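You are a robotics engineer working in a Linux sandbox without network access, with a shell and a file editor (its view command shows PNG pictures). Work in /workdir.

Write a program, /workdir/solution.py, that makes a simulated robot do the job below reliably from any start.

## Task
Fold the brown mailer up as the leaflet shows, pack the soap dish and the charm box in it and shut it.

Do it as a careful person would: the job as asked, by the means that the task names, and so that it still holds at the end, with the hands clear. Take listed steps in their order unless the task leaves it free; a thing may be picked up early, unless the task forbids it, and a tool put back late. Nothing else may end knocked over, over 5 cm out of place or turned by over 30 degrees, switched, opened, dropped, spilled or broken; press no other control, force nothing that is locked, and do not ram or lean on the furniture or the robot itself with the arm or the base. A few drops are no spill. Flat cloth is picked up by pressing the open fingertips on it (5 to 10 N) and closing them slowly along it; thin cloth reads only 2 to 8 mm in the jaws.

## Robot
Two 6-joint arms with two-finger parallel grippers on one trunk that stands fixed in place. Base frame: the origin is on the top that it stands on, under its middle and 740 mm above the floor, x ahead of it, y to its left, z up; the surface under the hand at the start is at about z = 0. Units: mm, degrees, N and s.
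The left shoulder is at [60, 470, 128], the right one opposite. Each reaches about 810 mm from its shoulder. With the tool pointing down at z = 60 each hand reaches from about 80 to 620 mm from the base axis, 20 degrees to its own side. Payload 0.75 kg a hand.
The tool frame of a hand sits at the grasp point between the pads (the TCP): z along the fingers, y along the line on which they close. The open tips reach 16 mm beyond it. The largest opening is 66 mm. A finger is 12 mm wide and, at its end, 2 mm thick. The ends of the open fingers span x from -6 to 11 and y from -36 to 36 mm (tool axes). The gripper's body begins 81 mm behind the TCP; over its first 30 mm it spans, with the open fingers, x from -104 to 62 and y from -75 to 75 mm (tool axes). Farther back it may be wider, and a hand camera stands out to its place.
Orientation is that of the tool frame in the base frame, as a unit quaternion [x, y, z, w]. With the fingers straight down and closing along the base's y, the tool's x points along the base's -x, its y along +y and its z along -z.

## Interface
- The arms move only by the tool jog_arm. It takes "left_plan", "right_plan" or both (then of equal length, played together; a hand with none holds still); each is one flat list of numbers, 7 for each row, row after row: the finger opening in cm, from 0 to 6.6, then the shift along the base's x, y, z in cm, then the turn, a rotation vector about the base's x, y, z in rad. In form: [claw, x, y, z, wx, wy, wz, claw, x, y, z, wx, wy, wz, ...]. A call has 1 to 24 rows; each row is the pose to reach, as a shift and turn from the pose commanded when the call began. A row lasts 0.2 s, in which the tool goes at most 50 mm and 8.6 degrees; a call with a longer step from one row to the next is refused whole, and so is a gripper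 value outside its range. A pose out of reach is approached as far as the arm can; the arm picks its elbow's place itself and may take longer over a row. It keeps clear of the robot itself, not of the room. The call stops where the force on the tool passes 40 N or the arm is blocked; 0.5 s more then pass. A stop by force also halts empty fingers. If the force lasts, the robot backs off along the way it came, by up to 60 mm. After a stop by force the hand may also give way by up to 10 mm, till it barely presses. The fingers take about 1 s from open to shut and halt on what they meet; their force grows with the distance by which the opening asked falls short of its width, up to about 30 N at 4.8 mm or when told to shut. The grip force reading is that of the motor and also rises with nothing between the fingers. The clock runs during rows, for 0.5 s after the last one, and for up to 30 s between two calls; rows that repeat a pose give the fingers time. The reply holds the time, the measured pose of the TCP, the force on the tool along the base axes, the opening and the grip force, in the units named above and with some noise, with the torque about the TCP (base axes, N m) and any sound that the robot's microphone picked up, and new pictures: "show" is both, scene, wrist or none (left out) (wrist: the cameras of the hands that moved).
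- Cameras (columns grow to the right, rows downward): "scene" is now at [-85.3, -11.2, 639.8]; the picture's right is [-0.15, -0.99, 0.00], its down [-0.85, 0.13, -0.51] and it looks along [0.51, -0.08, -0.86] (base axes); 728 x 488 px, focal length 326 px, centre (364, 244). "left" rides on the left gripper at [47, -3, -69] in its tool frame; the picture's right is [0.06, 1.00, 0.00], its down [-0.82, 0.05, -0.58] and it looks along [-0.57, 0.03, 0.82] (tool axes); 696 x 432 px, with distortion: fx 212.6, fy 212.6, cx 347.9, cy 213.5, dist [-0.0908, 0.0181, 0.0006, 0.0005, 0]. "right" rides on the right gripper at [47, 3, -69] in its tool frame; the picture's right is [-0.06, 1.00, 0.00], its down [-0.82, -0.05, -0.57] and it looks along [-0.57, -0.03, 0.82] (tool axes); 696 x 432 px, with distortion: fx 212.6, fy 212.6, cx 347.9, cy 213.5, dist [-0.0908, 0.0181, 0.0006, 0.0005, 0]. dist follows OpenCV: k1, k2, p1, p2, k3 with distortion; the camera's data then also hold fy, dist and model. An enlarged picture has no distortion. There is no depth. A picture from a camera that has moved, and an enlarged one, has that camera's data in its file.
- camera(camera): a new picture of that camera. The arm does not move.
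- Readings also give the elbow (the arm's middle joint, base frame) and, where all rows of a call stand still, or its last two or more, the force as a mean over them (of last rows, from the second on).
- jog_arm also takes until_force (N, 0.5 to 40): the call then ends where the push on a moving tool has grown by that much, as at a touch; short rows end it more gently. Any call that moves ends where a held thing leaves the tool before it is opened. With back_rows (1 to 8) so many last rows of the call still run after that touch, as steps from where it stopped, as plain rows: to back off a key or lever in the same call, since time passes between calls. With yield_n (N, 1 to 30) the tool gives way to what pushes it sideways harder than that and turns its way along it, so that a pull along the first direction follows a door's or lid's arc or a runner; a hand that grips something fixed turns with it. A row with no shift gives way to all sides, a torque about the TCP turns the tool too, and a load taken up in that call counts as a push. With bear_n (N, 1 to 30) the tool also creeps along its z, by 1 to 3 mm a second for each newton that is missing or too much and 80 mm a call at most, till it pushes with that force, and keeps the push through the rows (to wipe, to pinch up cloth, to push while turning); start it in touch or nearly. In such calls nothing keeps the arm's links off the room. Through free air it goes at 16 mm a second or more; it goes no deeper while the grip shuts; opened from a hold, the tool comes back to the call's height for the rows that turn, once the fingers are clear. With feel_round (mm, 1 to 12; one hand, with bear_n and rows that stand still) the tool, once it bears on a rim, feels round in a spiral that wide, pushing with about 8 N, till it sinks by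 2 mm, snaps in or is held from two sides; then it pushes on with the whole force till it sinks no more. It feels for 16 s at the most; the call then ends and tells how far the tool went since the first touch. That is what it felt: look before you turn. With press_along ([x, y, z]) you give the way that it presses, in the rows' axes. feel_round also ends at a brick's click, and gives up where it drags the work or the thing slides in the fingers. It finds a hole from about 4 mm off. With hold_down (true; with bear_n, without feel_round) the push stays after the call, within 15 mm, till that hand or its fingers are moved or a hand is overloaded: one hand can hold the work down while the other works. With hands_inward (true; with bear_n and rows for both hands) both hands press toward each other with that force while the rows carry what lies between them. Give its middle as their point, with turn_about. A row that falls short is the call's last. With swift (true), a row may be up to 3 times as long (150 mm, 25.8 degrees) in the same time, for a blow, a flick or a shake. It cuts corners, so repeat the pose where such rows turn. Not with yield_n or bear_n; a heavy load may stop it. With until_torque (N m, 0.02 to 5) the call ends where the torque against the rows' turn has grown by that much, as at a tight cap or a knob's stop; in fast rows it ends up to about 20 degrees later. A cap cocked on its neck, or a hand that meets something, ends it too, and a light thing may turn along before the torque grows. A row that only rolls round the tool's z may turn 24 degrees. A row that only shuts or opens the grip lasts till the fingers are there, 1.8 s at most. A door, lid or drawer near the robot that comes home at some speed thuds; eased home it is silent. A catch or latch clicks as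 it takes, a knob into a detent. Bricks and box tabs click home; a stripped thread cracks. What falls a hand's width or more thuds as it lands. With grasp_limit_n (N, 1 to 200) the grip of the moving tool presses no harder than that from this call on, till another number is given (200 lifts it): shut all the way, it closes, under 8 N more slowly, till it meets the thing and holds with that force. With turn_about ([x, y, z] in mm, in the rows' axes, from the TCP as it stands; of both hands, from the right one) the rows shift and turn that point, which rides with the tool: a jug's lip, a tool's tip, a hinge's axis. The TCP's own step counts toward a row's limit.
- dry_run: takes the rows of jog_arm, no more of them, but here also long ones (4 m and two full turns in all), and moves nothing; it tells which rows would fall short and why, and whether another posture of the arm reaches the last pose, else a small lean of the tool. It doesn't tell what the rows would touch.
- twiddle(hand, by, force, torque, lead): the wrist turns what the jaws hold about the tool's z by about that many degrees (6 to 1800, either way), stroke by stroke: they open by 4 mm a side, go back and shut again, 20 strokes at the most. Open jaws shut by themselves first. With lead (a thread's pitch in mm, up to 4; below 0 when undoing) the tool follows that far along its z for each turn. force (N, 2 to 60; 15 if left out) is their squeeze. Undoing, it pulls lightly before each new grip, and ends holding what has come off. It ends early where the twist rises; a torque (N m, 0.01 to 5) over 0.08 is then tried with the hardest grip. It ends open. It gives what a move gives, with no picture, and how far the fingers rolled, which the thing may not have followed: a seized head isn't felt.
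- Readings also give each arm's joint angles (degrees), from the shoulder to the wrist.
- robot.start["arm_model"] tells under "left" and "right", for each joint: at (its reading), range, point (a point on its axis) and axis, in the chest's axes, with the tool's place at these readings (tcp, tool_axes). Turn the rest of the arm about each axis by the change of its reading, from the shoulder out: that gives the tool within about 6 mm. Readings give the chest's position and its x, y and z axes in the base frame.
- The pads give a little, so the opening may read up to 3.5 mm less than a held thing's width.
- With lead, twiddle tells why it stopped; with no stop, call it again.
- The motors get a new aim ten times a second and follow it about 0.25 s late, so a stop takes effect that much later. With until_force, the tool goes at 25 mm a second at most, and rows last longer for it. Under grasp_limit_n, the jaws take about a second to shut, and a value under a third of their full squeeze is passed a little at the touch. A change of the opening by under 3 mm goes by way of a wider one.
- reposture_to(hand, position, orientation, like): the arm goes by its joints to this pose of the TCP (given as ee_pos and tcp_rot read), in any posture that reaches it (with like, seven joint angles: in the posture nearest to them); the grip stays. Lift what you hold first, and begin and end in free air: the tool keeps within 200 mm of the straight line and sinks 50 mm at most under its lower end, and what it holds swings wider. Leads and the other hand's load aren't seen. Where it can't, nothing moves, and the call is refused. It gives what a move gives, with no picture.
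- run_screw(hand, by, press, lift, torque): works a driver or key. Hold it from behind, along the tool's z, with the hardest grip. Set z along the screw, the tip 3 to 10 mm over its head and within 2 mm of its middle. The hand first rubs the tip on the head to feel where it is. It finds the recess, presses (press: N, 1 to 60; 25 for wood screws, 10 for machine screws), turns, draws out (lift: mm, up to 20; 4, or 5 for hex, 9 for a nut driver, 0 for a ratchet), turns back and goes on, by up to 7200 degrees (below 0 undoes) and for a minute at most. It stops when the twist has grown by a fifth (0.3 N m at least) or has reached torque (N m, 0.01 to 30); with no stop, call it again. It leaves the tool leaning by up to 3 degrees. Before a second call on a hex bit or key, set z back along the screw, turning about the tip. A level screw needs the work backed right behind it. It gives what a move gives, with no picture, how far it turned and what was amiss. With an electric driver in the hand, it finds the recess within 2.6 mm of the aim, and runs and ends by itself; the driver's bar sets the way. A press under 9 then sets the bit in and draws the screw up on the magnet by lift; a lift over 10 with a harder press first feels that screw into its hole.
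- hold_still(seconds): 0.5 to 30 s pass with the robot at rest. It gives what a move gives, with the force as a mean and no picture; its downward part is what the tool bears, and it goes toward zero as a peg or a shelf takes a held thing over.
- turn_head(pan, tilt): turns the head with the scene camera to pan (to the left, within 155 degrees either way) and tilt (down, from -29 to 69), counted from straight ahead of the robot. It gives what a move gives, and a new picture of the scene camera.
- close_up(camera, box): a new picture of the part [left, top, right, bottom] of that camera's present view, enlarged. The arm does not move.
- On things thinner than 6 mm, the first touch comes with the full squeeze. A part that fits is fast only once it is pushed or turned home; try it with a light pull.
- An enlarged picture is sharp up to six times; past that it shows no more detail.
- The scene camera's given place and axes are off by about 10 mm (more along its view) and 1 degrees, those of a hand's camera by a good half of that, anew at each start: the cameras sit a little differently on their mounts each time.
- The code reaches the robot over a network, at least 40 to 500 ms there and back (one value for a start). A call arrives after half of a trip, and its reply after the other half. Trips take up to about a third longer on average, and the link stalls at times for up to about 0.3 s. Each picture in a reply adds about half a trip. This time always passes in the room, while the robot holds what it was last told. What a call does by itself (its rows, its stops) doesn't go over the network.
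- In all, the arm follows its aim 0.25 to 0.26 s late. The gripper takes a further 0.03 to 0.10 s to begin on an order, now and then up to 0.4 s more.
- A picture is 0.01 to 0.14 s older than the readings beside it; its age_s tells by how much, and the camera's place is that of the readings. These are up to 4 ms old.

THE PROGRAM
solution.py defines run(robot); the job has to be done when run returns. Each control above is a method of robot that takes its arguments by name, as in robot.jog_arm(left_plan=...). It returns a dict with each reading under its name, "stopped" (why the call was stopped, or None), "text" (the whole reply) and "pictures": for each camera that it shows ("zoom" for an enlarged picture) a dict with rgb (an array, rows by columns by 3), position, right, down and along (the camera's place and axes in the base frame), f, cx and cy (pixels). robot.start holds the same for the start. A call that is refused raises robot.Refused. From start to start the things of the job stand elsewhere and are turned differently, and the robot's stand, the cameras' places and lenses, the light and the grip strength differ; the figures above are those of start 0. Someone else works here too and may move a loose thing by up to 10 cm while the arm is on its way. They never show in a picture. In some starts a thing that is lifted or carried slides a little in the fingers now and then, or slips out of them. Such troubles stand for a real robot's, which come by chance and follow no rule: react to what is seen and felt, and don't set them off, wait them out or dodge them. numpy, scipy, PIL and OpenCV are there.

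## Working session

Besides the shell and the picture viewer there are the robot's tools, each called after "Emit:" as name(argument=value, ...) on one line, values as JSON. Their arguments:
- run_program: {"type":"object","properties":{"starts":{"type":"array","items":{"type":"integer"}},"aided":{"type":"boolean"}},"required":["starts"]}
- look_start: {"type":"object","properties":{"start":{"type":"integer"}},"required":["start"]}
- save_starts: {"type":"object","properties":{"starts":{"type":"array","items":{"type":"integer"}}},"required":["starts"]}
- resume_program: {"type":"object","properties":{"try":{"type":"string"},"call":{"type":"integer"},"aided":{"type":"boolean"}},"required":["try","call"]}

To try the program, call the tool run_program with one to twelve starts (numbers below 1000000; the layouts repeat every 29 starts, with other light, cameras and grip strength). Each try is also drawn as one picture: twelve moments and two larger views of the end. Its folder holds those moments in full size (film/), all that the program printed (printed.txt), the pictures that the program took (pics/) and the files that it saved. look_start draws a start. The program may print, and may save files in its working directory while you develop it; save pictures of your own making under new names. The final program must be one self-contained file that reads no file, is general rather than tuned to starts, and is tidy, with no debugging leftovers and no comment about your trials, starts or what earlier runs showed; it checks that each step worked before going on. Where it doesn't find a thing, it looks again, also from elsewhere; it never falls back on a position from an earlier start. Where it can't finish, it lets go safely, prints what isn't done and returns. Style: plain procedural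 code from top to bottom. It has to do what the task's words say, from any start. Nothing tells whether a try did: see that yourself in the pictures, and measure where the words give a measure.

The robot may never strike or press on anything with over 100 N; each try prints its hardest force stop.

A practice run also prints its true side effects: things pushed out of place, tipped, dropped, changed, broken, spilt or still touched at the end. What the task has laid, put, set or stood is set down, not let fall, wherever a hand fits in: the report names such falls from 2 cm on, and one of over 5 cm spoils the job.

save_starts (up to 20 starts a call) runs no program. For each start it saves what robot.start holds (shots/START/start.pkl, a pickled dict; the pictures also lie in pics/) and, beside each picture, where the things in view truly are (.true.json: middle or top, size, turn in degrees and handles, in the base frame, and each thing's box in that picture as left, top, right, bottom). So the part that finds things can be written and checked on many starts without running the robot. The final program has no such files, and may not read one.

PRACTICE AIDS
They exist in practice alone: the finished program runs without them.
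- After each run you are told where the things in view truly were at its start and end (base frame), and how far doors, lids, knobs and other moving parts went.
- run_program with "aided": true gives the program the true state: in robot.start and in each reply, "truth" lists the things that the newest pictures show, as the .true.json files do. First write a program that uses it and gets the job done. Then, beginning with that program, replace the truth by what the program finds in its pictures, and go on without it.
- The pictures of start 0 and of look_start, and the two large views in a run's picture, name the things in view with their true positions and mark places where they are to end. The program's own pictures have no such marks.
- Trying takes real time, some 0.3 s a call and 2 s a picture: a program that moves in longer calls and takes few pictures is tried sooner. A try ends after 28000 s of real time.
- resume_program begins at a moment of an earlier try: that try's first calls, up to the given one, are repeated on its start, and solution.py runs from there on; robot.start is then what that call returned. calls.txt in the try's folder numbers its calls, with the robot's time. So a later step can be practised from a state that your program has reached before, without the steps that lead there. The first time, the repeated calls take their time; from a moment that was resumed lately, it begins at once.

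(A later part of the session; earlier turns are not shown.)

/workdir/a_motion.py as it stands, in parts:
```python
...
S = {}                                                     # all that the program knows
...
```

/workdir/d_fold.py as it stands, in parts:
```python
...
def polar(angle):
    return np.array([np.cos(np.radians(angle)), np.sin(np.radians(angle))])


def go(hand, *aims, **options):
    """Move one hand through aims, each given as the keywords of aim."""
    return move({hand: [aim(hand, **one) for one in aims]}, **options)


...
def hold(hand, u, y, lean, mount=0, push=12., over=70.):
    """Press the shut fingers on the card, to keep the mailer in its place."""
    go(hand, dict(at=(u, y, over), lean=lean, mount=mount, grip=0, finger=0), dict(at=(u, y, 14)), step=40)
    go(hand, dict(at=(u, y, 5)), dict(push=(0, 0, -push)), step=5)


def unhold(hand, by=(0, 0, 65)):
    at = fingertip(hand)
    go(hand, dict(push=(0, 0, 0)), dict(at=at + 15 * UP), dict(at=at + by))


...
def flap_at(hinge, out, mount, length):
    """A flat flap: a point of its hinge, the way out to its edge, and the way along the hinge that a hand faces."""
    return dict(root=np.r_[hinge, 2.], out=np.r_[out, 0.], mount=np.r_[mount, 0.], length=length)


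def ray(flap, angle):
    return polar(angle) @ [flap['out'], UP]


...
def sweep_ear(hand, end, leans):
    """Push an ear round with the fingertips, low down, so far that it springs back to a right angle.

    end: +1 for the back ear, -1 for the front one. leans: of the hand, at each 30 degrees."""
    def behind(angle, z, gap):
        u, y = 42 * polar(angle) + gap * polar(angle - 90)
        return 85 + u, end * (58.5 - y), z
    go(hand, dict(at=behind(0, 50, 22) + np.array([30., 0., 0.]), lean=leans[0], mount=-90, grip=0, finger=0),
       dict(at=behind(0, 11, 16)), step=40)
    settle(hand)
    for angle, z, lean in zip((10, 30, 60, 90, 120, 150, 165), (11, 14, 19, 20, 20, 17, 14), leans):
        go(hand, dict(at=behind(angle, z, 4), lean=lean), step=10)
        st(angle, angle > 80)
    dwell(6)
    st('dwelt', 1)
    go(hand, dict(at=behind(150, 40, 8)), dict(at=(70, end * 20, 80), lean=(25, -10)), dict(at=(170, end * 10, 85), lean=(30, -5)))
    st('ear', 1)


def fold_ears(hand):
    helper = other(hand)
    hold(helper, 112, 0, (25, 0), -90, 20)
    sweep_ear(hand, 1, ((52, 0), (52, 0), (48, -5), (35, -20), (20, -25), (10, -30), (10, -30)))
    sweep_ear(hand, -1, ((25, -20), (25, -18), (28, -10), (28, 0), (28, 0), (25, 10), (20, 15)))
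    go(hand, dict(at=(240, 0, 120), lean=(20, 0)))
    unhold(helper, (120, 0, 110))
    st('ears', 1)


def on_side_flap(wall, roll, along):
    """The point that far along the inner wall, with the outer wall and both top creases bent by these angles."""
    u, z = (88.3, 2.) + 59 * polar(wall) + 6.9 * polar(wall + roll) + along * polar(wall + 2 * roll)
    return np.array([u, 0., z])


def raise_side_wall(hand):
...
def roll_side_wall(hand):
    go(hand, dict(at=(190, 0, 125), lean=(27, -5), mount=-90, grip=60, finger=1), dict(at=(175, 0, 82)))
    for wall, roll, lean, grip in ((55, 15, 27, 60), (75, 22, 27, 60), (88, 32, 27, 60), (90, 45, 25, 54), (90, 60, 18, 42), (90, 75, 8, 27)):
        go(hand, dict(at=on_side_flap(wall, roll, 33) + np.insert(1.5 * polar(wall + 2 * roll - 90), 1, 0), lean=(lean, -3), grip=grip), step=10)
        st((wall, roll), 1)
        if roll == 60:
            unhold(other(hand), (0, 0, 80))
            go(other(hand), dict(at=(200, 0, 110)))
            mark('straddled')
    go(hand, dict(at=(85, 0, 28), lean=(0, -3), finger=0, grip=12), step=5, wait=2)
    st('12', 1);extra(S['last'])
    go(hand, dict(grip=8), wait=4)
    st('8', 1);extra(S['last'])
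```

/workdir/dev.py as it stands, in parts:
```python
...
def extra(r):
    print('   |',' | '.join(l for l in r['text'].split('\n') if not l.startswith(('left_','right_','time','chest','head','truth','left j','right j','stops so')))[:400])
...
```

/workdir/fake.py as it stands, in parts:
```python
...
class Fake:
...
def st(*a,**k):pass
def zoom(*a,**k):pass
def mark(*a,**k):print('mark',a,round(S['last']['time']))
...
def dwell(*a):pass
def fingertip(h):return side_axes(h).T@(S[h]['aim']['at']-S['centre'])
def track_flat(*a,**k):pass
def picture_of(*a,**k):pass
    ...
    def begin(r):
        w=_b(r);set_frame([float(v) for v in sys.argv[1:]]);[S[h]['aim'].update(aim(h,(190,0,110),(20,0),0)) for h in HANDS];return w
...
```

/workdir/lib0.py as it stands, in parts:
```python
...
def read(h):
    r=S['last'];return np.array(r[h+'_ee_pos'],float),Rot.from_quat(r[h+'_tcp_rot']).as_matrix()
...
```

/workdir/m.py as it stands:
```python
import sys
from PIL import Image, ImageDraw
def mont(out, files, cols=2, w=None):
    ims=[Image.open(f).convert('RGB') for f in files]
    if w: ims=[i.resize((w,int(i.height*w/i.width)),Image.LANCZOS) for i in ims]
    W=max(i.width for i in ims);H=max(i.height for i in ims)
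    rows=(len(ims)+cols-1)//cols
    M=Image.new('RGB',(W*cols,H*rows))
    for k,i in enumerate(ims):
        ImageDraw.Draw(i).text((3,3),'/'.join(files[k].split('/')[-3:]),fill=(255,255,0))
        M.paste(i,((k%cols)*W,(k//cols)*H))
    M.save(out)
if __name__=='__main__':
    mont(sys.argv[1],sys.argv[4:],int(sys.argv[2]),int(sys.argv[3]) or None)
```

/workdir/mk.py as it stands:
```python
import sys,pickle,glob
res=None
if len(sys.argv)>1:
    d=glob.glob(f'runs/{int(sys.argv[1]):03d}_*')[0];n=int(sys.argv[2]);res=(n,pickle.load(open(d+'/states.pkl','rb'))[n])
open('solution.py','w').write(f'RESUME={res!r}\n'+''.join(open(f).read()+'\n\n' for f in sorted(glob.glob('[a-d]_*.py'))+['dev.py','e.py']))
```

Emit:
resume_program(try="059_start16", call=153, aided=true)

```text
start 16: the program ran to its end; ended at 363 s after 43 calls; force stops 0; side effects: none; picture: runs/061_start16/film.png
truly, at the start (base frame, mm): brown mailer middle [215.0, -18.0, 2.0], turned 88.0 degrees; soap dish middle [146.0, 312.0, 9.0], turned -58.0 degrees; brown mailer inside top [211.0, -18.0, 3.0], turned 88.0 degrees; charm box middle [223.0, -353.0, 9.0], turned 34.0 degrees; brown mailer right front ear middle [303.0, 89.0, 2.0], turned to -0.0 degrees (shut 90.0, open 0.0); brown mailer right outer wall middle [219.0, 100.0, 2.0], turned to -0.0 degrees (shut 90.0, open 0.0); brown mailer right wall top middle [219.0, 132.0, 2.0], turned to 0.0 degrees (shut 90.0, open 0.0); brown mailer right inner wall middle [220.0, 165.0, 2.0], turned to 0.0 degrees (shut 90.0, open 0.0); brown mailer front wall middle [301.0, -21.0, 2.0], turned to 0.0 degrees (shut 90.0, open 0.0); brown mailer left front ear middle [296.0, -131.0, 2.0], turned to -0.0 degrees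 (shut 90.0, open 0.0); brown mailer right back ear middle [134.0, 94.0, 2.0], turned to 0.0 degrees (shut 90.0, open 0.0); brown mailer left wall top middle [211.0, -169.0, 2.0], turned to 0.0 degrees (shut 90.0, open 0.0); brown mailer left outer wall middle [212.0, -136.0, 2.0], turned to -0.0 degrees (shut 90.0, open 0.0); brown mailer left inner wall middle [210.0, -201.0, 2.0], turned to 0.0 degrees (shut 90.0, open 0.0); brown mailer back wall middle [129.0, -16.0, 2.0], turned to -0.0 degrees (shut 90.0, open 0.0); brown mailer left back ear middle [127.0, -126.0, 2.0], turned to 0.0 degrees (shut 90.0, open 0.0)
truly, at the end (base frame, mm): brown mailer middle [231.0, 3.0, 2.0], turned 91.0 degrees; soap dish middle [146.0, 312.0, 9.0], turned -58.0 degrees; brown mailer inside top [227.0, 3.0, 3.0], turned 91.0 degrees; charm box middle [223.0, -353.0, 9.0], turned 34.0 degrees; brown mailer right inner wall middle [229.0, 108.0, 76.0], turned to 62.9 degrees (shut 90.0, open 0.0); brown mailer right wall top middle [229.0, 128.0, 53.0], turned to 18.8 degrees (shut 90.0, open 0.0); brown mailer left inner wall middle [233.0, -180.0, 2.0], turned to -0.1 degrees (shut 90.0, open 0.0); brown mailer right outer wall middle [229.0, 109.0, 26.0], turned to 53.8 degrees (shut 90.0, open 0.0); brown mailer right lid wing middle [140.0, 100.0, 112.0], turned to 17.2 degrees (shut 90.0, open 0.0); brown mailer left wall top middle [232.0, -147.0, 2.0], turned to 0.5 degrees (shut 90.0, open 0.0); brown mailer right front ear middle [272.0, 85.0, 36.0], turned to 98.6 degrees (shut 90.0, open 0.0); brown mailer right back ear middle [187.0, 83.0, 36.0], turned to 100.0 degrees (shut 90.0, open 0.0); brown mailer left front ear middle [298.0, -106.0, 28.0], turned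 to -0.9 degrees (shut 90.0, open 0.0); brown mailer left outer wall middle [232.0, -115.0, 2.0], turned to 0.3 degrees (shut 90.0, open 0.0); brown mailer left lid wing middle [136.0, -96.0, 109.0], turned to 0.2 degrees (shut 90.0, open 0.0); brown mailer left back ear middle [165.0, -107.0, 28.0], turned to -1.0 degrees (shut 90.0, open 0.0)
truly, parts that move: brown mailer right front ear turns from 90 (shut) to 0 (open) degrees: -0 at the start, -0 to 128.1 on the way, 98.6 at the end; brown mailer right outer wall turns from 90 (shut) to 0 (open) degrees: -0 at the start, -0 to 99.5 on the way, 53.8 at the end; brown mailer right wall top turns from 90 (shut) to 0 (open) degrees: 0 at the start, 0 to 54.7 on the way, 18.8 at the end; brown mailer right inner wall turns from 90 (shut) to 0 (open) degrees: 0 at the start, 0 to 101.3 on the way, 62.9 at the end; brown mailer front wall turns from 90 (shut) to 0 (open) degrees: 0 at the start, 0 to 75.3 on the way, 70.8 at the end; brown mailer left front ear turns from 90 (shut) to 0 (open) degrees: -0 at the start, -1 to -0 on the way, -0.9 at the end; brown mailer right back ear turns from 90 (shut) to 0 (open) degrees: 0 at the start, 0 to 123 on the way, 100 at the end; brown mailer left wall top turns from 90 (shut) to 0 (open) degrees: 0 at the start, 0 to 0.6 on the way, 0.5 at the end
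  edge l[211.6   0.   -0.1] F[8 2 3]w41 r[ 32.3 -10.2   2.2] F[-1 -2 17]w0 Z=109 bw=71 fw=75 rbe=100 rfe=98 [(238, -5, 2, 91.0, 0)]
  arc l[187.9  -0.4  46.5] F[5 1 2]w40 r[ 32.8 -10.    1.9] F[-1 -2 17]w0 bw=71 fw=75 rbe=100 rfe=98 riw=21 rlwg=17 rwt=31 [(238, -5, 2, 91.0, 0)]
True
  pried l[224.4   0.7  10.5] F[-2 -1  0]w30 r[ 32.8 -10.    1.9] F[-1 -2 18]w0 Z=109 bw=71 fw=75 rbe=100 rfe=98 riw=6 rwt=10 [(238, -5, 2, 91.0, 0)]
  grip l[168.4   3.1  30.2] F[-9 -1  0]w2 r[31.6 -8.8  2. ] F[-3 -2 13]w0 bw=71 fw=75 rbe=100 rfe=98 riw=17 rlwg=17 row=11 rwt=21 [(236, -4, 2, 91.0, 0)]
  up l[95.9  2.8 91.6] F[ 4  0 -6]w2 r[30.1 -7.9  3.3] F[-2 -1 17]w0 bw=71 fw=75 low=2 rbe=100 rfe=98 rlwg=17 row=84 rwt=6 [(235, -2, 3, 91.0, 1)]
  free l[150.2   1.9 132.1] F[-1  0 -1]w40 r[30.8 -7.7  2. ] F[-1 -1 17]w0 bw=71 fw=75 rbe=100 rfe=98 riw=6 rlwg=17 row=45 rwt=11 [(235, -3, 2, 91.0, 0)]
MARK 171 side up t 326.6
  (55, 15) l[130.7   1.9  87.5] F[3 2 0]w60 r[30.8 -7.6  2. ] F[-4  0 17]w0 bw=71 fw=75 rbe=100 rfe=98 riw=8 rlwg=17 row=61 rwt=14 [(235, -3, 2, 91.0, 0)]
  (75, 22) l[90.4  2.7 92.1] F[3 1 0]w60 r[30.9 -7.6  2. ] F[-1 -1 17]w0 bw=71 fw=75 rbe=100 rfe=98 riw=8 rlwg=17 row=85 rwt=14 [(235, -3, 2, 91.0, 0)]
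  (88, 32) l[61.6  1.2 80.9] F[4 1 1]w60 r[30.9 -7.6  2. ] F[-2 -1 17]w0 bw=71 fw=74 rbe=114 rfe=123 riw=16 rlwg=17 row=97 rwt=29 [(235, -3, 2, 91.0, 0)]
  (90, 45) l[51.3  1.4 67.4] F[3 1 3]w54 r[30.9 -7.6  2. ] F[-3 -1 18]w0 bw=70 fw=73 rbe=120 rfe=128 riw=18 rlwg=17 row=99 rwt=55 [(235, -3, 2, 91.0, 0)]
  (90, 60) l[50.   0.5 56.8] F[ 5  1 10]w42 r[31.  -7.6  1.9] F[-4 -2 17]w0 bw=69 fw=72 rbe=120 rfe=127 riw=51 rlwg=17 row=99 rwt=46 [(235, -3, 2, 91.0, 0)]
MARK 184 straddled t 342.6
  (90, 75) l[51.7  0.5 54.5] F[ 5  3 20]w32 Z=108 bw=68 fw=71 rbe=121 rfe=124 riw=69 rlwg=17 row=99 rwt=35 [(235, -3, 2, 91.0, 0)]
  12 l[68.5  0.2 53.8] F[ 1  2 24]w29 Z=108 bw=68 fw=70 rbe=118 rfe=122 riw=89 rlwg=17 row=99 rwt=17 [(235, -3, 2, 91.0, 0)]
   | 
  8 l[70.2  0.5 53.5] F[ 2  1 26]w27 Z=108 bw=69 fw=71 rbe=115 rfe=118 riw=100 rlwg=17 row=98 rwt=8 [(235, -3, 2, 91.0, 0)]
   | 
MARK 192 squeezed t 353.1
  done rbe=100 rfe=99 riw=63 rlwg=17 row=54 rwt=19 [(231, 3, 2, 91.0, 0)]
```

```bash
cd /workdir && ls runs/061_start16 && for d in runs/*; do echo -n "$(basename $d) "; grep -oh "[fb]w=1[0-9][0-9]" $d/printed.txt | sort -u | tail -2 | tr '\n' ' '; grep -oh "front wall[^0-9]*1[0-9][0-9]\.[0-9]" $d/printed.txt | tail -1| tr '\n' ' '; echo; done | awk 'NF>1'; grep -h "fw=1[3-9]" runs/0[0-3]*/printed.txt | cut -c1-200 | head -20
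```

```text
calls.txt
film
film.png
pics
printed.txt
solution.py
states.pkl
053_start16 front wall t 135.3 
054_start16 front wall t 104.8 
057_start16 fw=137 fw=139 front wall t 113.9 
```

```bash
cd /workdir && ls runs/061_start16/pics | tail -12; python3 m.py v/a.png 2 700 $(ls runs/061_start16/pics/*right.png | tail -2) $(ls runs/061_start16/pics/*left.png | tail -2)
```

```text
229_scene.json
229_scene.png
230_right.json
230_right.png
231_left.json
231_left.png
233_scene.json
233_scene.png
234_left.json
234_left.png
235_right.json
235_right.png
```

View /workdir/v/a.png

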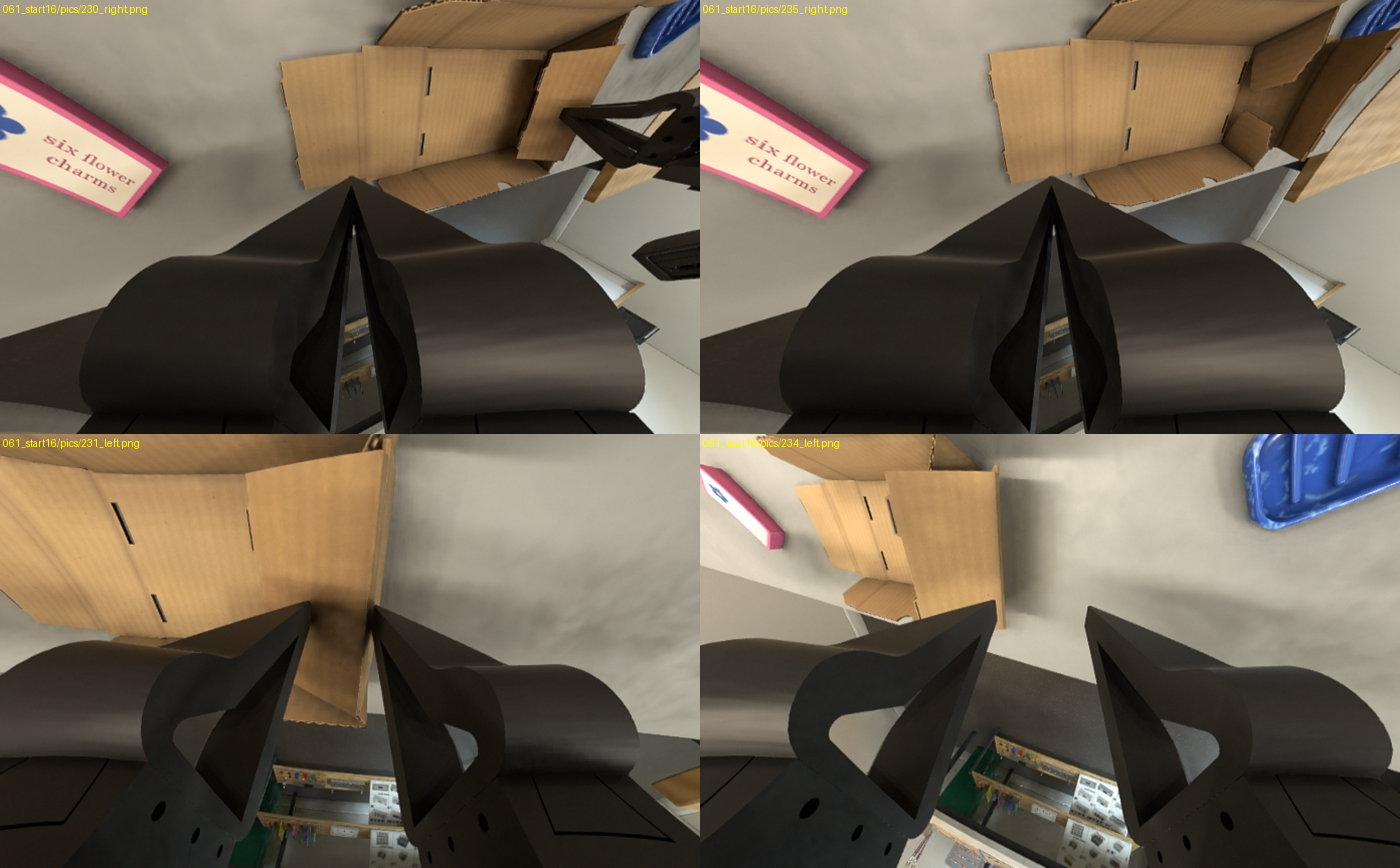

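```bash
cd /workdir && cat > e.py <<'E'
def run(robot):
    robot=begin(robot)
    hold('right',60,45,(25,0),0,14,90)
    wall=flap_at((48,-56.5),(0,-1),(-1,0),59.5)
    P=lambda a:wall['root']+45*ray(wall,a)+2*ray(wall,a-90)
    go('left',dict(at=(48,-85,90),lean=(20,-15),mount=0,grip=0,finger=0),dict(at=P(65)))
    go('left',dict(at=P(90)),dict(at=P(110),lean=(20,-5)),dict(at=P(130),lean=(20,0)),step=10)
    for a in (138,145,152,160,168):
        go('left',dict(at=P(a),push=(0,0,-3)),step=5);st(a,1)
    dwell(10);st('dwelt',1)
    go('left',dict(at=P(130),push=(0,0,0)),dict(at=P(100),lean=(20,-15)),dict(at=P(70)),step=10);st('free',1)
    dwell(20);st('later',1)
    # hysteresis
    for a in (75,68):
        go('left',dict(at=(48,-80,90)),dict(at=(48,-30,90),lean=(20,20)),dict(at=(48,-35,45)),dict(at=wall['root']+45*ray(wall,a)+3*ray(wall,a+90)),step=10);st(a,1)
        go('left',dict(at=(48,-35,45)));st('off',1)
        dwell(5);st('5s',1)
        go('left',dict(at=(48,-35,90)))
    go('left',dict(at=(48,-95,90),lean=(20,-15)),dict(at=P(60)),dict(at=P(93)),step=10);st(93,1)
    dwell(5);go('left',dict(at=P(65)),step=10);st('off',1)
E
python3 mk.py 57 62 && python3 fake.py 2>&1 | tail -20
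```

```text
time 150.50000000000017
```

Emit:
resume_program(try="057_start16", call=62, aided=true)

```text
start 16: the program ran to its end; ended at 205 s after 39 calls; force stops 0; side effects: mailer is still touched; picture: runs/062_start16/film.png
truly, at the start (base frame, mm): brown mailer middle [215.0, -18.0, 2.0], turned 88.0 degrees; soap dish middle [146.0, 312.0, 9.0], turned -58.0 degrees; brown mailer inside top [211.0, -18.0, 3.0], turned 88.0 degrees; charm box middle [223.0, -353.0, 9.0], turned 34.0 degrees; brown mailer right front ear middle [303.0, 89.0, 2.0], turned to -0.0 degrees (shut 90.0, open 0.0); brown mailer right outer wall middle [219.0, 100.0, 2.0], turned to -0.0 degrees (shut 90.0, open 0.0); brown mailer right wall top middle [219.0, 132.0, 2.0], turned to 0.0 degrees (shut 90.0, open 0.0); brown mailer right inner wall middle [220.0, 165.0, 2.0], turned to 0.0 degrees (shut 90.0, open 0.0); brown mailer front wall middle [301.0, -21.0, 2.0], turned to 0.0 degrees (shut 90.0, open 0.0); brown mailer left front ear middle [296.0, -131.0, 2.0], turned to -0.0 degrees (shut 90.0, open 0.0); brown mailer right back ear middle [134.0, 94.0, 2.0], turned to 0.0 degrees (shut 90.0, open 0.0); brown mailer left wall top middle [211.0, -169.0, 2.0], turned to 0.0 degrees (shut 90.0, open 0.0); brown mailer left outer wall middle [212.0, -136.0, 2.0], turned to -0.0 degrees (shut 90.0, open 0.0); brown mailer left inner wall middle [210.0, -201.0, 2.0], turned to 0.0 degrees (shut 90.0, open 0.0); brown mailer back wall middle [129.0, -16.0, 2.0], turned to -0.0 degrees (shut 90.0, open 0.0); brown mailer left back ear middle [127.0, -126.0, 2.0], turned to 0.0 degrees (shut 90.0, open 0.0)
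truly, at the end (base frame, mm): brown mailer middle [322.0, 5.0, 2.0], turned 91.0 degrees; soap dish middle [146.0, 312.0, 9.0], turned -58.0 degrees; brown mailer inside top [318.0, 5.0, 3.0], turned 91.0 degrees; charm box middle [223.0, -353.0, 9.0], turned 34.0 degrees; brown mailer front wall middle [381.0, 6.0, 31.0], turned to 86.2 degrees (shut 90.0, open 0.0); brown mailer left back ear middle [239.0, -107.0, 2.0], turned to 0.1 degrees (shut 90.0, open 0.0); brown mailer left outer wall middle [324.0, -113.0, 2.0], turned to 0.1 degrees (shut 90.0, open 0.0); brown mailer right front ear middle [383.0, 115.0, 29.0], turned to -9.7 degrees (shut 90.0, open 0.0); brown mailer back wall middle [236.0, 3.0, 2.0], turned to 0.1 degrees (shut 90.0, open 0.0); brown mailer left wall top middle [325.0, -146.0, 2.0], turned to 0.5 degrees (shut 90.0, open 0.0); brown mailer left front ear middle [387.0, -104.0, 29.0], turned to -9.7 degrees (shut 90.0, open 0.0); brown mailer right outer wall middle [320.0, 123.0, 2.0], turned to 0.3 degrees (shut 90.0, open 0.0); brown mailer left inner wall middle [325.0, -179.0, 2.0], turned to -0.0 degrees (shut 90.0, open 0.0); brown mailer left lid wing middle [153.0, -97.0, 2.0], turned to 0.0 degrees (shut 90.0, open 0.0); brown mailer lid middle [152.0, 2.0, 2.0], turned to -0.1 degrees (shut 90.0, open 0.0); brown mailer right wall top middle [319.0, 155.0, 2.0], turned to 0.3 degrees (shut 90.0, open 0.0)
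truly, parts that move: brown mailer right front ear turns from 90 (shut) to 0 (open) degrees: -0 at the start, -23.4 to -0 on the way, -9.7 at the end; brown mailer right outer wall turns from 90 (shut) to 0 (open) degrees: -0 at the start, -0 to 0.5 on the way, 0.3 at the end; brown mailer right wall top turns from 90 (shut) to 0 (open) degrees: 0 at the start, 0 to 0.4 on the way, 0.3 at the end; brown mailer right inner wall turns from 90 (shut) to 0 (open) degrees: 0 at the start, 0 to 0 on the way, -0 at the end; brown mailer front wall turns from 90 (shut) to 0 (open) degrees: 0 at the start, 0 to 144.8 on the way, 86.2 at the end; brown mailer left front ear turns from 90 (shut) to 0 (open) degrees: -0 at the start, -23.4 to 0.1 on the way, -9.7 at the end; brown mailer right back ear turns from 90 (shut) to 0 (open) degrees: 0 at the start, 0 to 0.5 on the way, 0.4 at the end; brown mailer left wall top turns from 90 (shut) to 0 (open) degrees: 0 at the start, 0 to 0.6 on the way, 0.5 at the end
  138 l[ 50.8 -27.4  36. ] F[-2 -3  1]w0 r[59.8 46.1  4.7] F[-2 -3 20]w0 fw=134 [(324, 4, 2, 90.0, 0)]
  145 l[ 51.2 -27.1  35.2] F[-1 -4  3]w0 r[59.8 46.2  4.7] F[-2 -2 20]w0 fw=135 [(324, 5, 2, 90.0, 0)]
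  152 l[ 51.  -26.7  32.6] F[-2 -5  5]w0 r[59.8 46.2  4.7] F[-1 -2 20]w0 fw=137 lfe=-5 rfe=-5 [(324, 5, 2, 90.0, 0)]
  160 l[ 51.2 -27.5  29.9] F[-1 -5  7]w0 r[59.9 46.3  4.7] F[-2 -3 21]w0 fw=140 lfe=-9 rfe=-9 [(323, 5, 2, 90.0, 0)]
  168 l[ 51.4 -26.4  28.1] F[ 3 -3 12]w0 r[59.9 46.3  4.6] F[-1 -2 19]w0 fw=143 lfe=-16 rfe=-16 [(323, 5, 2, 91.0, 0)]
  dwelt l[ 51.  -25.2  26.4] F[ 2 -5 11]w0 r[59.7 46.3  4.5] F[-1 -2 20]w0 fw=145 lfe=-23 rfe=-23 [(323, 4, 2, 91.0, 0)]
  free l[ 46.  -72.8  48.7] F[1 3 0]w0 r[59.9 46.6  4.6] F[-1  0 20]w0 Z=2 fw=86 lfe=-10 rfe=-10 [(322, 5, 2, 91.0, 0)]
  later l[ 45.9 -75.4  48.7] F[0 1 0]w0 r[60.  46.7  4.6] F[-1 -1 20]w0 Z=2 fw=86 lfe=-10 rfe=-10 [(322, 5, 2, 91.0, 0)]
  75 l[ 45.6 -62.6  52. ] F[2 1 1]w0 r[60.  46.7  4.6] F[-1 -1 21]w0 Z=2 fw=77 lfe=-10 rfe=-10 [(322, 5, 2, 91.0, 0)]
  off l[ 46.5 -32.2  47.5] F[-3 -1 -1]w0 r[60.  46.7  4.6] F[-1 -2 20]w0 Z=2 fw=76 lfe=-10 rfe=-10 [(322, 5, 2, 91.0, 0)]
  5s l[ 46.9 -31.6  48. ] F[-1 -1 -1]w0 r[60.  46.8  4.6] F[-1 -2 20]w0 Z=2 fw=76 lfe=-10 rfe=-10 [(322, 5, 2, 91.0, 0)]
  68 l[ 46.2 -66.4  51.1] F[2 2 0]w0 r[60.  46.8  4.6] F[-2 -1 20]w0 Z=2 fw=72 lfe=-10 rfe=-10 [(322, 5, 2, 91.0, 0)]
  off l[ 46.1 -32.2  47.8] F[-2 -1  0]w0 r[60.  46.8  4.6] F[ 0 -2 21]w0 Z=2 fw=72 lfe=-10 rfe=-10 [(322, 5, 2, 91.0, 0)]
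  5s l[ 46.7 -31.5  48.2] F[-2 -1 -1]w0 r[60.1 46.8  4.6] F[-1 -2 20]w0 Z=2 fw=72 lfe=-10 rfe=-10 [(322, 5, 2, 91.0, 0)]
  93 l[ 48.9 -57.7  46.9] F[-2 -3 -1]w0 r[60.1 46.8  4.6] F[-1 -2 21]w0 Z=2 fw=91 lfe=-10 rfe=-10 [(322, 5, 2, 91.0, 0)]
  off l[ 46.7 -76.7  48.4] F[2 3 0]w0 r[60.1 46.9  4.6] F[ 0  0 21]w0 Z=2 fw=86 lfe=-10 rfe=-10 [(322, 5, 2, 91.0, 0)]
```

```bash
cd /workdir && python3 - <<'E'
s=open('d_fold.py').read()
s=s.replace("zip((10, 30, 60, 90, 120, 150, 165), (11, 14, 19, 20, 20, 17, 14), leans)","zip((10, 30, 60, 90, 120, 149), (11, 14, 19, 20, 20, 17), leans)")
s=s.replace("        st(angle, angle > 80)\n","")
s=s.replace("""    go(hand, dict(at=behind(150, 40, 8)), dict(at=(70, end * 20, 80), lean=(25, -10)), dict(at=(170, end * 10, 85), lean=(30, -5)))""",
"""    go(hand, dict(at=behind(120, 20, 4), lean=leans[4]), dict(at=behind(90, 20, 8), lean=leans[3]), dict(at=(130, end * 5, 45), lean=(35, -10)), step=15)""")
s=s.replace("(10, -30), (10, -30)))","(10, -30)))").replace("(25, 10), (20, 15)))","(25, 10)))")
s=s.replace("""    go(hand, dict(at=behind(0, 50, 22) + np.array([30., 0., 0.]), lean""","""    go(hand, dict(at=(175, end * 80, 45), lean""")
s=s.replace("""    go(hand, dict(at=(240, 0, 120), lean=(20, 0)))
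    unhold(helper, (120, 0, 110))
    st('ears', 1)
""","""    square_walls(hand)
    go(hand, dict(at=(240, 0, 120), lean=(20, 0)))
    unhold(helper, (120, 0, 110))
    st('ears', 1)


def square_walls(hand):
    \"\"\"Push the front wall, and the lid with the back wall, upright again.\"\"\"
    go(hand, dict(at=(140, -95, 60), lean=(15, -18)), dict(at=(55, -90, 46)), dict(at=(55, -66, 46)))
    go(hand, dict(at=(55, -54, 46)), step=5, wait=1)
    st('front', 1)
    go(hand, dict(at=(55, -80, 50)), dict(at=(170, -60, 120), lean=(25, 0)), dict(at=(200, 60, 200)), dict(at=(190, 170, 210)),
       dict(at=(55, 170, 195), lean=(20, 10)), step=40)
    go(hand, dict(at=(55, 90, 200)), dict(at=(55, 20, 200)), step=15, wait=1)
    st('back', 1)
    go(hand, dict(at=(55, 80, 240)), dict(at=(220, 60, 240), lean=(20, 0)), step=40)
""")
a=s.index("    go(hand, dict(at=(190, 0, 125), lean=(27, -5)");b=s.index("        st((wall, roll), 1)")
s=s[:a]+"""    go(hand, dict(at=(190, 0, 125), lean=(27, -5), mount=-90, grip=60, finger=1), dict(at=(175, 0, 90)))
    for wall, roll, lean, grip in ((58, 11, 27, 60), (82, 12, 27, 60), (88, 22, 27, 60), (89, 34, 27, 60), (89, 45, 25, 54), (89, 55, 20, 49),
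                                   (89, 65, 14, 40), (89, 75, 8, 29)):
        go(hand, dict(at=on_side_flap(wall, roll, 36) + np.insert(2 * polar(wall + 2 * roll - 90), 1, 0), lean=(lean, -3), grip=grip), step=10)
"""+s[b:]
s=s.replace("if roll == 60:","if roll == 65:").replace("(85, 0, 28), lean=(0, -3)","(85, 0, 25), lean=(0, -3)")
open('d_fold.py','w').write(s)
E
cat > e.py <<'E'
def run(robot):
    robot=begin(robot)
    flaps=lambda x,y:abs(x)>140
    fold_ears('left')
    track_flat(flaps);mark('ears 1')
    raise_side_wall('left');mark('side up')
    roll_side_wall('left');picture_of('right');picture_of('left');mark('squeezed')
    go('left',dict(grip=40),dict(at=(85,0,90)),dict(at=(190,0,110),lean=(20,0)))
    st('done',1);picture_of('left');picture_of('right');mark('side 1')
E
python3 mk.py 58 108 && python3 fake.py 2>&1 | tail -20
```

```text
mark ('ears 1',) 274
True
mark ('side up',) 303
mark ('straddled',) 319
   | 
   | 
mark ('squeezed',) 324
mark ('side 1',) 327
time 326.7000000000005
```

Emit:
resume_program(try="058_start16", call=108, aided=true)

```text
start 16: the program ran to its end; ended at 366 s after 87 calls; force stops 0; side effects: none; picture: runs/063_start16/film.png
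truly, at the start (base frame, mm): brown mailer middle [215.0, -18.0, 2.0], turned 88.0 degrees; soap dish middle [146.0, 312.0, 9.0], turned -58.0 degrees; brown mailer inside top [211.0, -18.0, 3.0], turned 88.0 degrees; charm box middle [223.0, -353.0, 9.0], turned 34.0 degrees; brown mailer right front ear middle [303.0, 89.0, 2.0], turned to -0.0 degrees (shut 90.0, open 0.0); brown mailer right outer wall middle [219.0, 100.0, 2.0], turned to -0.0 degrees (shut 90.0, open 0.0); brown mailer right wall top middle [219.0, 132.0, 2.0], turned to 0.0 degrees (shut 90.0, open 0.0); brown mailer right inner wall middle [220.0, 165.0, 2.0], turned to 0.0 degrees (shut 90.0, open 0.0); brown mailer front wall middle [301.0, -21.0, 2.0], turned to 0.0 degrees (shut 90.0, open 0.0); brown mailer left front ear middle [296.0, -131.0, 2.0], turned to -0.0 degrees (shut 90.0, open 0.0); brown mailer right back ear middle [134.0, 94.0, 2.0], turned to 0.0 degrees (shut 90.0, open 0.0); brown mailer left wall top middle [211.0, -169.0, 2.0], turned to 0.0 degrees (shut 90.0, open 0.0); brown mailer left outer wall middle [212.0, -136.0, 2.0], turned to -0.0 degrees (shut 90.0, open 0.0); brown mailer left inner wall middle [210.0, -201.0, 2.0], turned to 0.0 degrees (shut 90.0, open 0.0); brown mailer back wall middle [129.0, -16.0, 2.0], turned to -0.0 degrees (shut 90.0, open 0.0); brown mailer left back ear middle [127.0, -126.0, 2.0], turned to 0.0 degrees (shut 90.0, open 0.0)
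truly, at the end (base frame, mm): brown mailer middle [270.0, 35.0, 2.0], turned 96.0 degrees; soap dish middle [146.0, 312.0, 9.0], turned -58.0 degrees; brown mailer inside top [266.0, 34.0, 3.0], turned 96.0 degrees; charm box middle [223.0, -353.0, 9.0], turned 34.0 degrees; brown mailer right wall top middle [257.0, 159.0, 51.0], turned to 37.9 degrees (shut 90.0, open 0.0); brown mailer right inner wall middle [260.0, 133.0, 67.0], turned to 65.3 degrees (shut 90.0, open 0.0); brown mailer right lid wing middle [180.0, 123.0, 114.0], turned to 17.2 degrees (shut 90.0, open 0.0); brown mailer right outer wall middle [259.0, 141.0, 25.0], turned to 51.6 degrees (shut 90.0, open 0.0); brown mailer right back ear middle [221.0, 117.0, 35.0], turned to 85.6 degrees (shut 90.0, open 0.0); brown mailer right front ear middle [297.0, 124.0, 33.0], turned to 86.9 degrees (shut 90.0, open 0.0); brown mailer left inner wall middle [290.0, -147.0, 3.0], turned to 0.9 degrees (shut 90.0, open 0.0); brown mailer left lid wing middle [196.0, -73.0, 112.0], turned to 0.2 degrees (shut 90.0, open 0.0); brown mailer left wall top middle [287.0, -115.0, 2.0], turned to 1.0 degrees (shut 90.0, open 0.0); brown mailer left back ear middle [218.0, -82.0, 29.0], turned to -1.0 degrees (shut 90.0, open 0.0); brown mailer lid middle [185.0, 25.0, 112.0], turned to 0.5 degrees (shut 90.0, open 0.0); brown mailer left outer wall middle [283.0, -83.0, 2.0], turned to 0.4 degrees (shut 90.0, open 0.0)
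truly, parts that move: brown mailer right front ear turns from 90 (shut) to 0 (open) degrees: -0 at the start, -1 to 147.8 on the way, 86.9 at the end; brown mailer right outer wall turns from 90 (shut) to 0 (open) degrees: -0 at the start, -0 to 92.1 on the way, 51.6 at the end; brown mailer right wall top turns from 90 (shut) to 0 (open) degrees: 0 at the start, 0 to 69 on the way, 37.9 at the end; brown mailer right inner wall turns from 90 (shut) to 0 (open) degrees: 0 at the start, 0 to 116.1 on the way, 65.3 at the end; brown mailer front wall turns from 90 (shut) to 0 (open) degrees: 0 at the start, 0 to 92.4 on the way, 82 at the end; brown mailer left front ear turns from 90 (shut) to 0 (open) degrees: -0 at the start, -1 to -0 on the way, -0.9 at the end; brown mailer right back ear turns from 90 (shut) to 0 (open) degrees: 0 at the start, -1.2 to 150 on the way, 85.6 at the end; brown mailer left wall top turns from 90 (shut) to 0 (open) degrees: 0 at the start, 0 to 1 on the way, 1 at the end
 fw=83 rbe=89 rfe=87 [(238, -5, 2, 91.0, 0)]
  arc l[189.1   1.8  47.1] F[6 1 1]w41 r[32.3 -9.8  1.9] F[ 0 -1 18]w0 Z=114 bw=79 fw=83 rbe=89 rfe=87 riw=32 rlwg=17 row=3 rwt=19 [(238, -5, 2, 91.0, 0)]
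True
  pried l[224.5   2.    9.8] F[0 0 1]w30 r[32.4 -9.8  1.9] F[-1 -2 19]w0 Z=114 bw=79 fw=83 rbe=89 rfe=87 riw=11 rwt=4 [(238, -5, 2, 91.0, 0)]
  grip l[167.9   2.6  30.3] F[-10  -1  -1]w2 r[31.9 -9.4  1.9] F[-4 -2 16]w0 Z=114 bw=79 fw=83 rbe=89 rfe=87 riw=25 rlwg=17 row=12 rwt=12 [(237, -5, 2, 91.0, 0)]
  up l[94.5  2.9 90.7] F[ 4  2 -6]w2 r[30.7 -7.9  2.9] F[-2 -1 17]w0 Z=115 bw=79 fw=83 low=2 rbe=89 rfe=89 riw=3 rlwg=17 row=85 rwt=2 [(236, -3, 3, 91.0, 1)]
  free l[148.8   4.3 131.5] F[0 0 0]w40 r[31.1 -7.8  1.8] F[ 0  0 20]w0 Z=114 bw=79 fw=83 rbe=89 rfe=87 riw=11 rlwg=17 row=46 rwt=6 [(236, -4, 2, 91.0, 0)]
MARK 166 side up t 334.6
  (58, 11) l[130.9   3.6  92.8] F[2 2 0]w60 r[31.2 -7.8  1.8] F[-1  0 18]w0 Z=114 bw=79 fw=83 rbe=89 rfe=87 riw=14 rlwg=17 row=61 rwt=7 [(236, -4, 2, 91.0, 0)]
  (82, 12) l[ 88.1   2.9 100.3] F[ 3  0 -1]w60 r[31.2 -7.9  1.8] F[-2  0 19]w0 Z=114 bw=79 fw=82 rbe=89 rfe=88 riw=14 rlwg=17 row=85 rwt=8 [(236, -4, 2, 91.0, 0)]
  (88, 22) l[67.4  2.4 92.7] F[4 1 1]w60 r[31.2 -7.9  1.8] F[-2  0 19]w0 Z=114 bw=79 fw=82 rbe=94 rfe=97 riw=24 rlwg=17 row=91 rwt=16 [(236, -4, 2, 91.0, 0)]
  (89, 34) l[55.   2.3 80.8] F[4 1 1]w60 r[31.2 -7.9  1.8] F[-1 -1 19]w0 Z=114 bw=79 fw=82 rbe=100 rfe=104 riw=30 rlwg=17 row=92 rwt=33 [(236, -4, 2, 91.0, 0)]
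  (89, 45) l[49.   2.4 67.9] F[4 0 2]w54 r[31.2 -7.9  1.8] F[-1 -1 20]w0 Z=114 bw=79 fw=82 rbe=100 rfe=104 riw=31 rlwg=17 row=92 rwt=54 [(236, -4, 2, 91.0, 0)]
  (89, 55) l[49.1  2.3 55.5] F[2 1 3]w49 r[31.2 -7.9  1.8] F[ 0  0 20]w0 Z=114 bw=79 fw=82 rbe=97 rfe=96 riw=39 rlwg=17 row=91 rwt=65 [(236, -4, 2, 91.0, 0)]
  (89, 65) l[51.7  2.2 44.4] F[1 2 4]w40 r[31.2 -7.9  1.8] F[-1 -1 20]w0 Z=114 bw=80 fw=82 rbe=96 rfe=93 riw=54 rlwg=17 row=91 rwt=69 [(236, -4, 2, 91.0, 0)]
MARK 183 straddled t 353.6
  (89, 75) l[59.3  3.2 33.4] F[2 0 2]w32 Z=114 bw=80 fw=82 rbe=89 rfe=89 riw=83 rlwg=17 row=88 rwt=65 [(235, -5, 2, 92.0, 0)]
  12 l[80.3  3.7 27.7] F[1 0 4]w13 Z=114 bw=81 fw=82 rbe=90 rfe=89 riw=110 rlwg=17 row=90 rwt=64 [(235, -9, 2, 91.0, 0)]
   | 
  8 l[81.4  3.7 27.6] F[2 0 6]w9 Z=114 bw=82 fw=82 rbe=90 rfe=90 riw=116 rlwg=17 row=90 rwt=64 [(234, -9, 2, 91.0, 0)]
   | 
MARK 191 squeezed t 359.7
  done Z=112 rbe=86 rfe=87 riw=65 rlwg=17 row=52 rwt=38 [(270, 35, 2, 96.0, 0)]
MARK 195 side 1 t 364.7
```

```bash
cd /workdir && cat > e.py <<'E'
def run(robot):
    robot=begin(robot)
    h='left'
    for grip,z,f in (8,25,8),(8,23,16),(7,21,24),(6,19,28):
        go(h,dict(at=(83,0,z),grip=grip),dict(push=(0,0,-f)),step=3,wait=3);st((grip,z,f),1);extra(S['last']);print(S['last']['left_finger_force'])
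    picture_of('right');zoom((85,0,30),120)
    go(h,dict(push=(0,0,0),at=fingertip(h)),dict(grip=20),wait=3);st('open',1);extra(S['last'])
    picture_of('right')
E
python3 mk.py 63 191 && python3 fake.py 2>&1 | tail -3
```

```text
5.1
   | 
time 372.09999999999997
```

Emit:
resume_program(try="063_start16", call=191, aided=true)

```text
start 16: the program ran to its end; ended at 377 s after 14 calls; force stops 0; side effects: mailer is still touched; mailer right inner is still touched; picture: runs/064_start16/film.png
truly, at the start (base frame, mm): brown mailer middle [215.0, -18.0, 2.0], turned 88.0 degrees; soap dish middle [146.0, 312.0, 9.0], turned -58.0 degrees; brown mailer inside top [211.0, -18.0, 3.0], turned 88.0 degrees; charm box middle [223.0, -353.0, 9.0], turned 34.0 degrees; brown mailer right front ear middle [303.0, 89.0, 2.0], turned to -0.0 degrees (shut 90.0, open 0.0); brown mailer right outer wall middle [219.0, 100.0, 2.0], turned to -0.0 degrees (shut 90.0, open 0.0); brown mailer right wall top middle [219.0, 132.0, 2.0], turned to 0.0 degrees (shut 90.0, open 0.0); brown mailer right inner wall middle [220.0, 165.0, 2.0], turned to 0.0 degrees (shut 90.0, open 0.0); brown mailer front wall middle [301.0, -21.0, 2.0], turned to 0.0 degrees (shut 90.0, open 0.0); brown mailer left front ear middle [296.0, -131.0, 2.0], turned to -0.0 degrees (shut 90.0, open 0.0); brown mailer right back ear middle [134.0, 94.0, 2.0], turned to 0.0 degrees (shut 90.0, open 0.0); brown mailer left wall top middle [211.0, -169.0, 2.0], turned to 0.0 degrees (shut 90.0, open 0.0); brown mailer left outer wall middle [212.0, -136.0, 2.0], turned to -0.0 degrees (shut 90.0, open 0.0); brown mailer left inner wall middle [210.0, -201.0, 2.0], turned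 to 0.0 degrees (shut 90.0, open 0.0); brown mailer back wall middle [129.0, -16.0, 2.0], turned to -0.0 degrees (shut 90.0, open 0.0); brown mailer left back ear middle [127.0, -126.0, 2.0], turned to 0.0 degrees (shut 90.0, open 0.0)
truly, at the end (base frame, mm): brown mailer middle [230.0, -3.0, 2.0], turned 91.0 degrees; soap dish middle [146.0, 312.0, 9.0], turned -58.0 degrees; brown mailer inside top [226.0, -3.0, 3.0], turned 91.0 degrees; charm box middle [223.0, -353.0, 9.0], turned 34.0 degrees; brown mailer right outer wall middle [229.0, 85.0, 31.0], turned to 89.8 degrees (shut 90.0, open 0.0); brown mailer right inner wall middle [229.0, 77.0, 35.0], turned to 111.1 degrees (shut 90.0, open 0.0); brown mailer right front ear middle [264.0, 83.0, 33.0], turned to 89.5 degrees (shut 90.0, open 0.0); brown mailer right back ear middle [193.0, 82.0, 33.0], turned to 89.5 degrees (shut 90.0, open 0.0); brown mailer right wall top middle [229.0, 82.0, 62.0], turned to 63.5 degrees (shut 90.0, open 0.0); brown mailer front wall middle [291.0, -2.0, 30.0], turned to 82.3 degrees (shut 90.0, open 0.0); brown mailer back wall middle [170.0, -4.0, 31.0], turned to 82.3 degrees (shut 90.0, open 0.0); brown mailer right lid wing middle [164.0, 94.0, 116.0], turned to 17.2 degrees (shut 90.0, open 0.0); brown mailer left inner wall middle [233.0, -186.0, 2.0], turned to -0.1 degrees (shut 90.0, open 0.0); brown mailer left wall top middle [232.0, -154.0, 2.0], turned to 0.5 degrees (shut 90.0, open 0.0); brown mailer left lid wing middle [160.0, -103.0, 115.0], turned to 0.1 degrees (shut 90.0, open 0.0); brown mailer lid middle [159.0, -4.0, 115.0], turned to 0.7 degrees (shut 90.0, open 0.0)
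truly, parts that move: brown mailer right front ear turns from 90 (shut) to 0 (open) degrees: -0 at the start, -1 to 147.8 on the way, 89.5 at the end; brown mailer right outer wall turns from 90 (shut) to 0 (open) degrees: -0 at the start, -0 to 92.1 on the way, 89.8 at the end; brown mailer right wall top turns from 90 (shut) to 0 (open) degrees: 0 at the start, 0 to 69 on the way, 63.5 at the end; brown mailer right inner wall turns from 90 (shut) to 0 (open) degrees: 0 at the start, 0 to 116.1 on the way, 111.1 at the end; brown mailer front wall turns from 90 (shut) to 0 (open) degrees: 0 at the start, 0 to 92.4 on the way, 82.3 at the end; brown mailer left front ear turns from 90 (shut) to 0 (open) degrees: -0 at the start, -1 to -0 on the way, -0.9 at the end; brown mailer right back ear turns from 90 (shut) to 0 (open) degrees: 0 at the start, -1.2 to 150 on the way, 89.5 at the end; brown mailer left wall top turns from 90 (shut) to 0 (open) degrees: 0 at the start, 0 to 0.6 on the way, 0.5 at the end
  (8, 25, 8) l[81.5  3.7 23.8] F[-1  0  8]w9 Z=114 bw=82 fw=82 rbe=90 riw=116 rlwg=17 row=90 rwt=64 [(234, -9, 2, 91.0, 0)]
   | 
5.7
  (8, 23, 16) l[83.4  4.6 12.9] F[-3 -1  8]w9 Z=115 bw=82 fw=82 rbe=90 riw=115 rlwg=17 row=90 rwt=64 [(233, -7, 2, 91.0, 0)]
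   | 
5.3
  (7, 21, 24) l[86.2  6.1  7.6] F[-6 -2 13]w8 Z=115 bw=82 fw=82 rbe=90 riw=115 rlwg=17 row=90 rwt=65 [(232, -4, 2, 91.0, 0)]
   | 
9.2
  (6, 19, 28) l[86.8  6.8  5.5] F[-5 -2 17]w9 Z=115 bw=82 fw=82 rbe=90 riw=113 rlwg=17 row=90 rwt=67 [(232, -4, 2, 91.0, 0)]
   | 
13.0
  open l[87.6  9.9  2.6] F[ 1 -2  7]w20 Z=115 bw=82 fw=82 rbe=90 rfe=90 riw=111 rlwg=17 row=90 rwt=64 [(230, -3, 2, 91.0, 0)]
   |
```

```bash
cd /workdir && cat > e.py <<'E'
def run(robot):
    robot=begin(robot)
    h='left';g='right'
    go(h,dict(at=(82,0,27),grip=10.5,lean=(0,-12)),wait=2);st('light',1)
    go(g,dict(at=(140, -95, 70), lean=(15, -18),mount=-90), dict(at=(40, -90, 46)), dict(at=(40, -66, 46)))
    go(g, dict(at=(40, -50, 46)), step=4, wait=1);st('front', 1)
    go(g, dict(at=(55, -80, 50)), dict(at=(170, -60, 120), lean=(25, 0)), dict(at=(200, 60, 200)), dict(at=(190, 170, 210)),
       dict(at=(45, 170, 195), lean=(20, 10)), step=40);st('off',1)
    go(g, dict(at=(45, 90, 200)), dict(at=(45, 20, 200)), step=10, wait=1);st('back', 1);extra(S['last'])
    go(g, dict(at=(45, 0, 200)), step=10, wait=1);st('back', 1);extra(S['last'])
    for grip,z,f in (8,25,8),(7,23,16):
        go(h,dict(at=(83,0,z),grip=grip),dict(push=(0,0,-f)),step=3,wait=3);st((grip,z,f),1);extra(S['last']);print(S['last']['left_finger_force'])
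    go(g, dict(at=(55, 80, 240)), dict(at=(220, 60, 240), lean=(20, 0)),dict(at=(200, 0, 110)), step=40)
    picture_of('right')
    go(h,dict(push=(0,0,0),at=fingertip(h)),dict(grip=24),wait=3);st('open',1);extra(S['last'])
    picture_of('right')
E
python3 mk.py 63 191 && python3 fake.py 2>&1 | grep WARN
```

```text
(no output)
```

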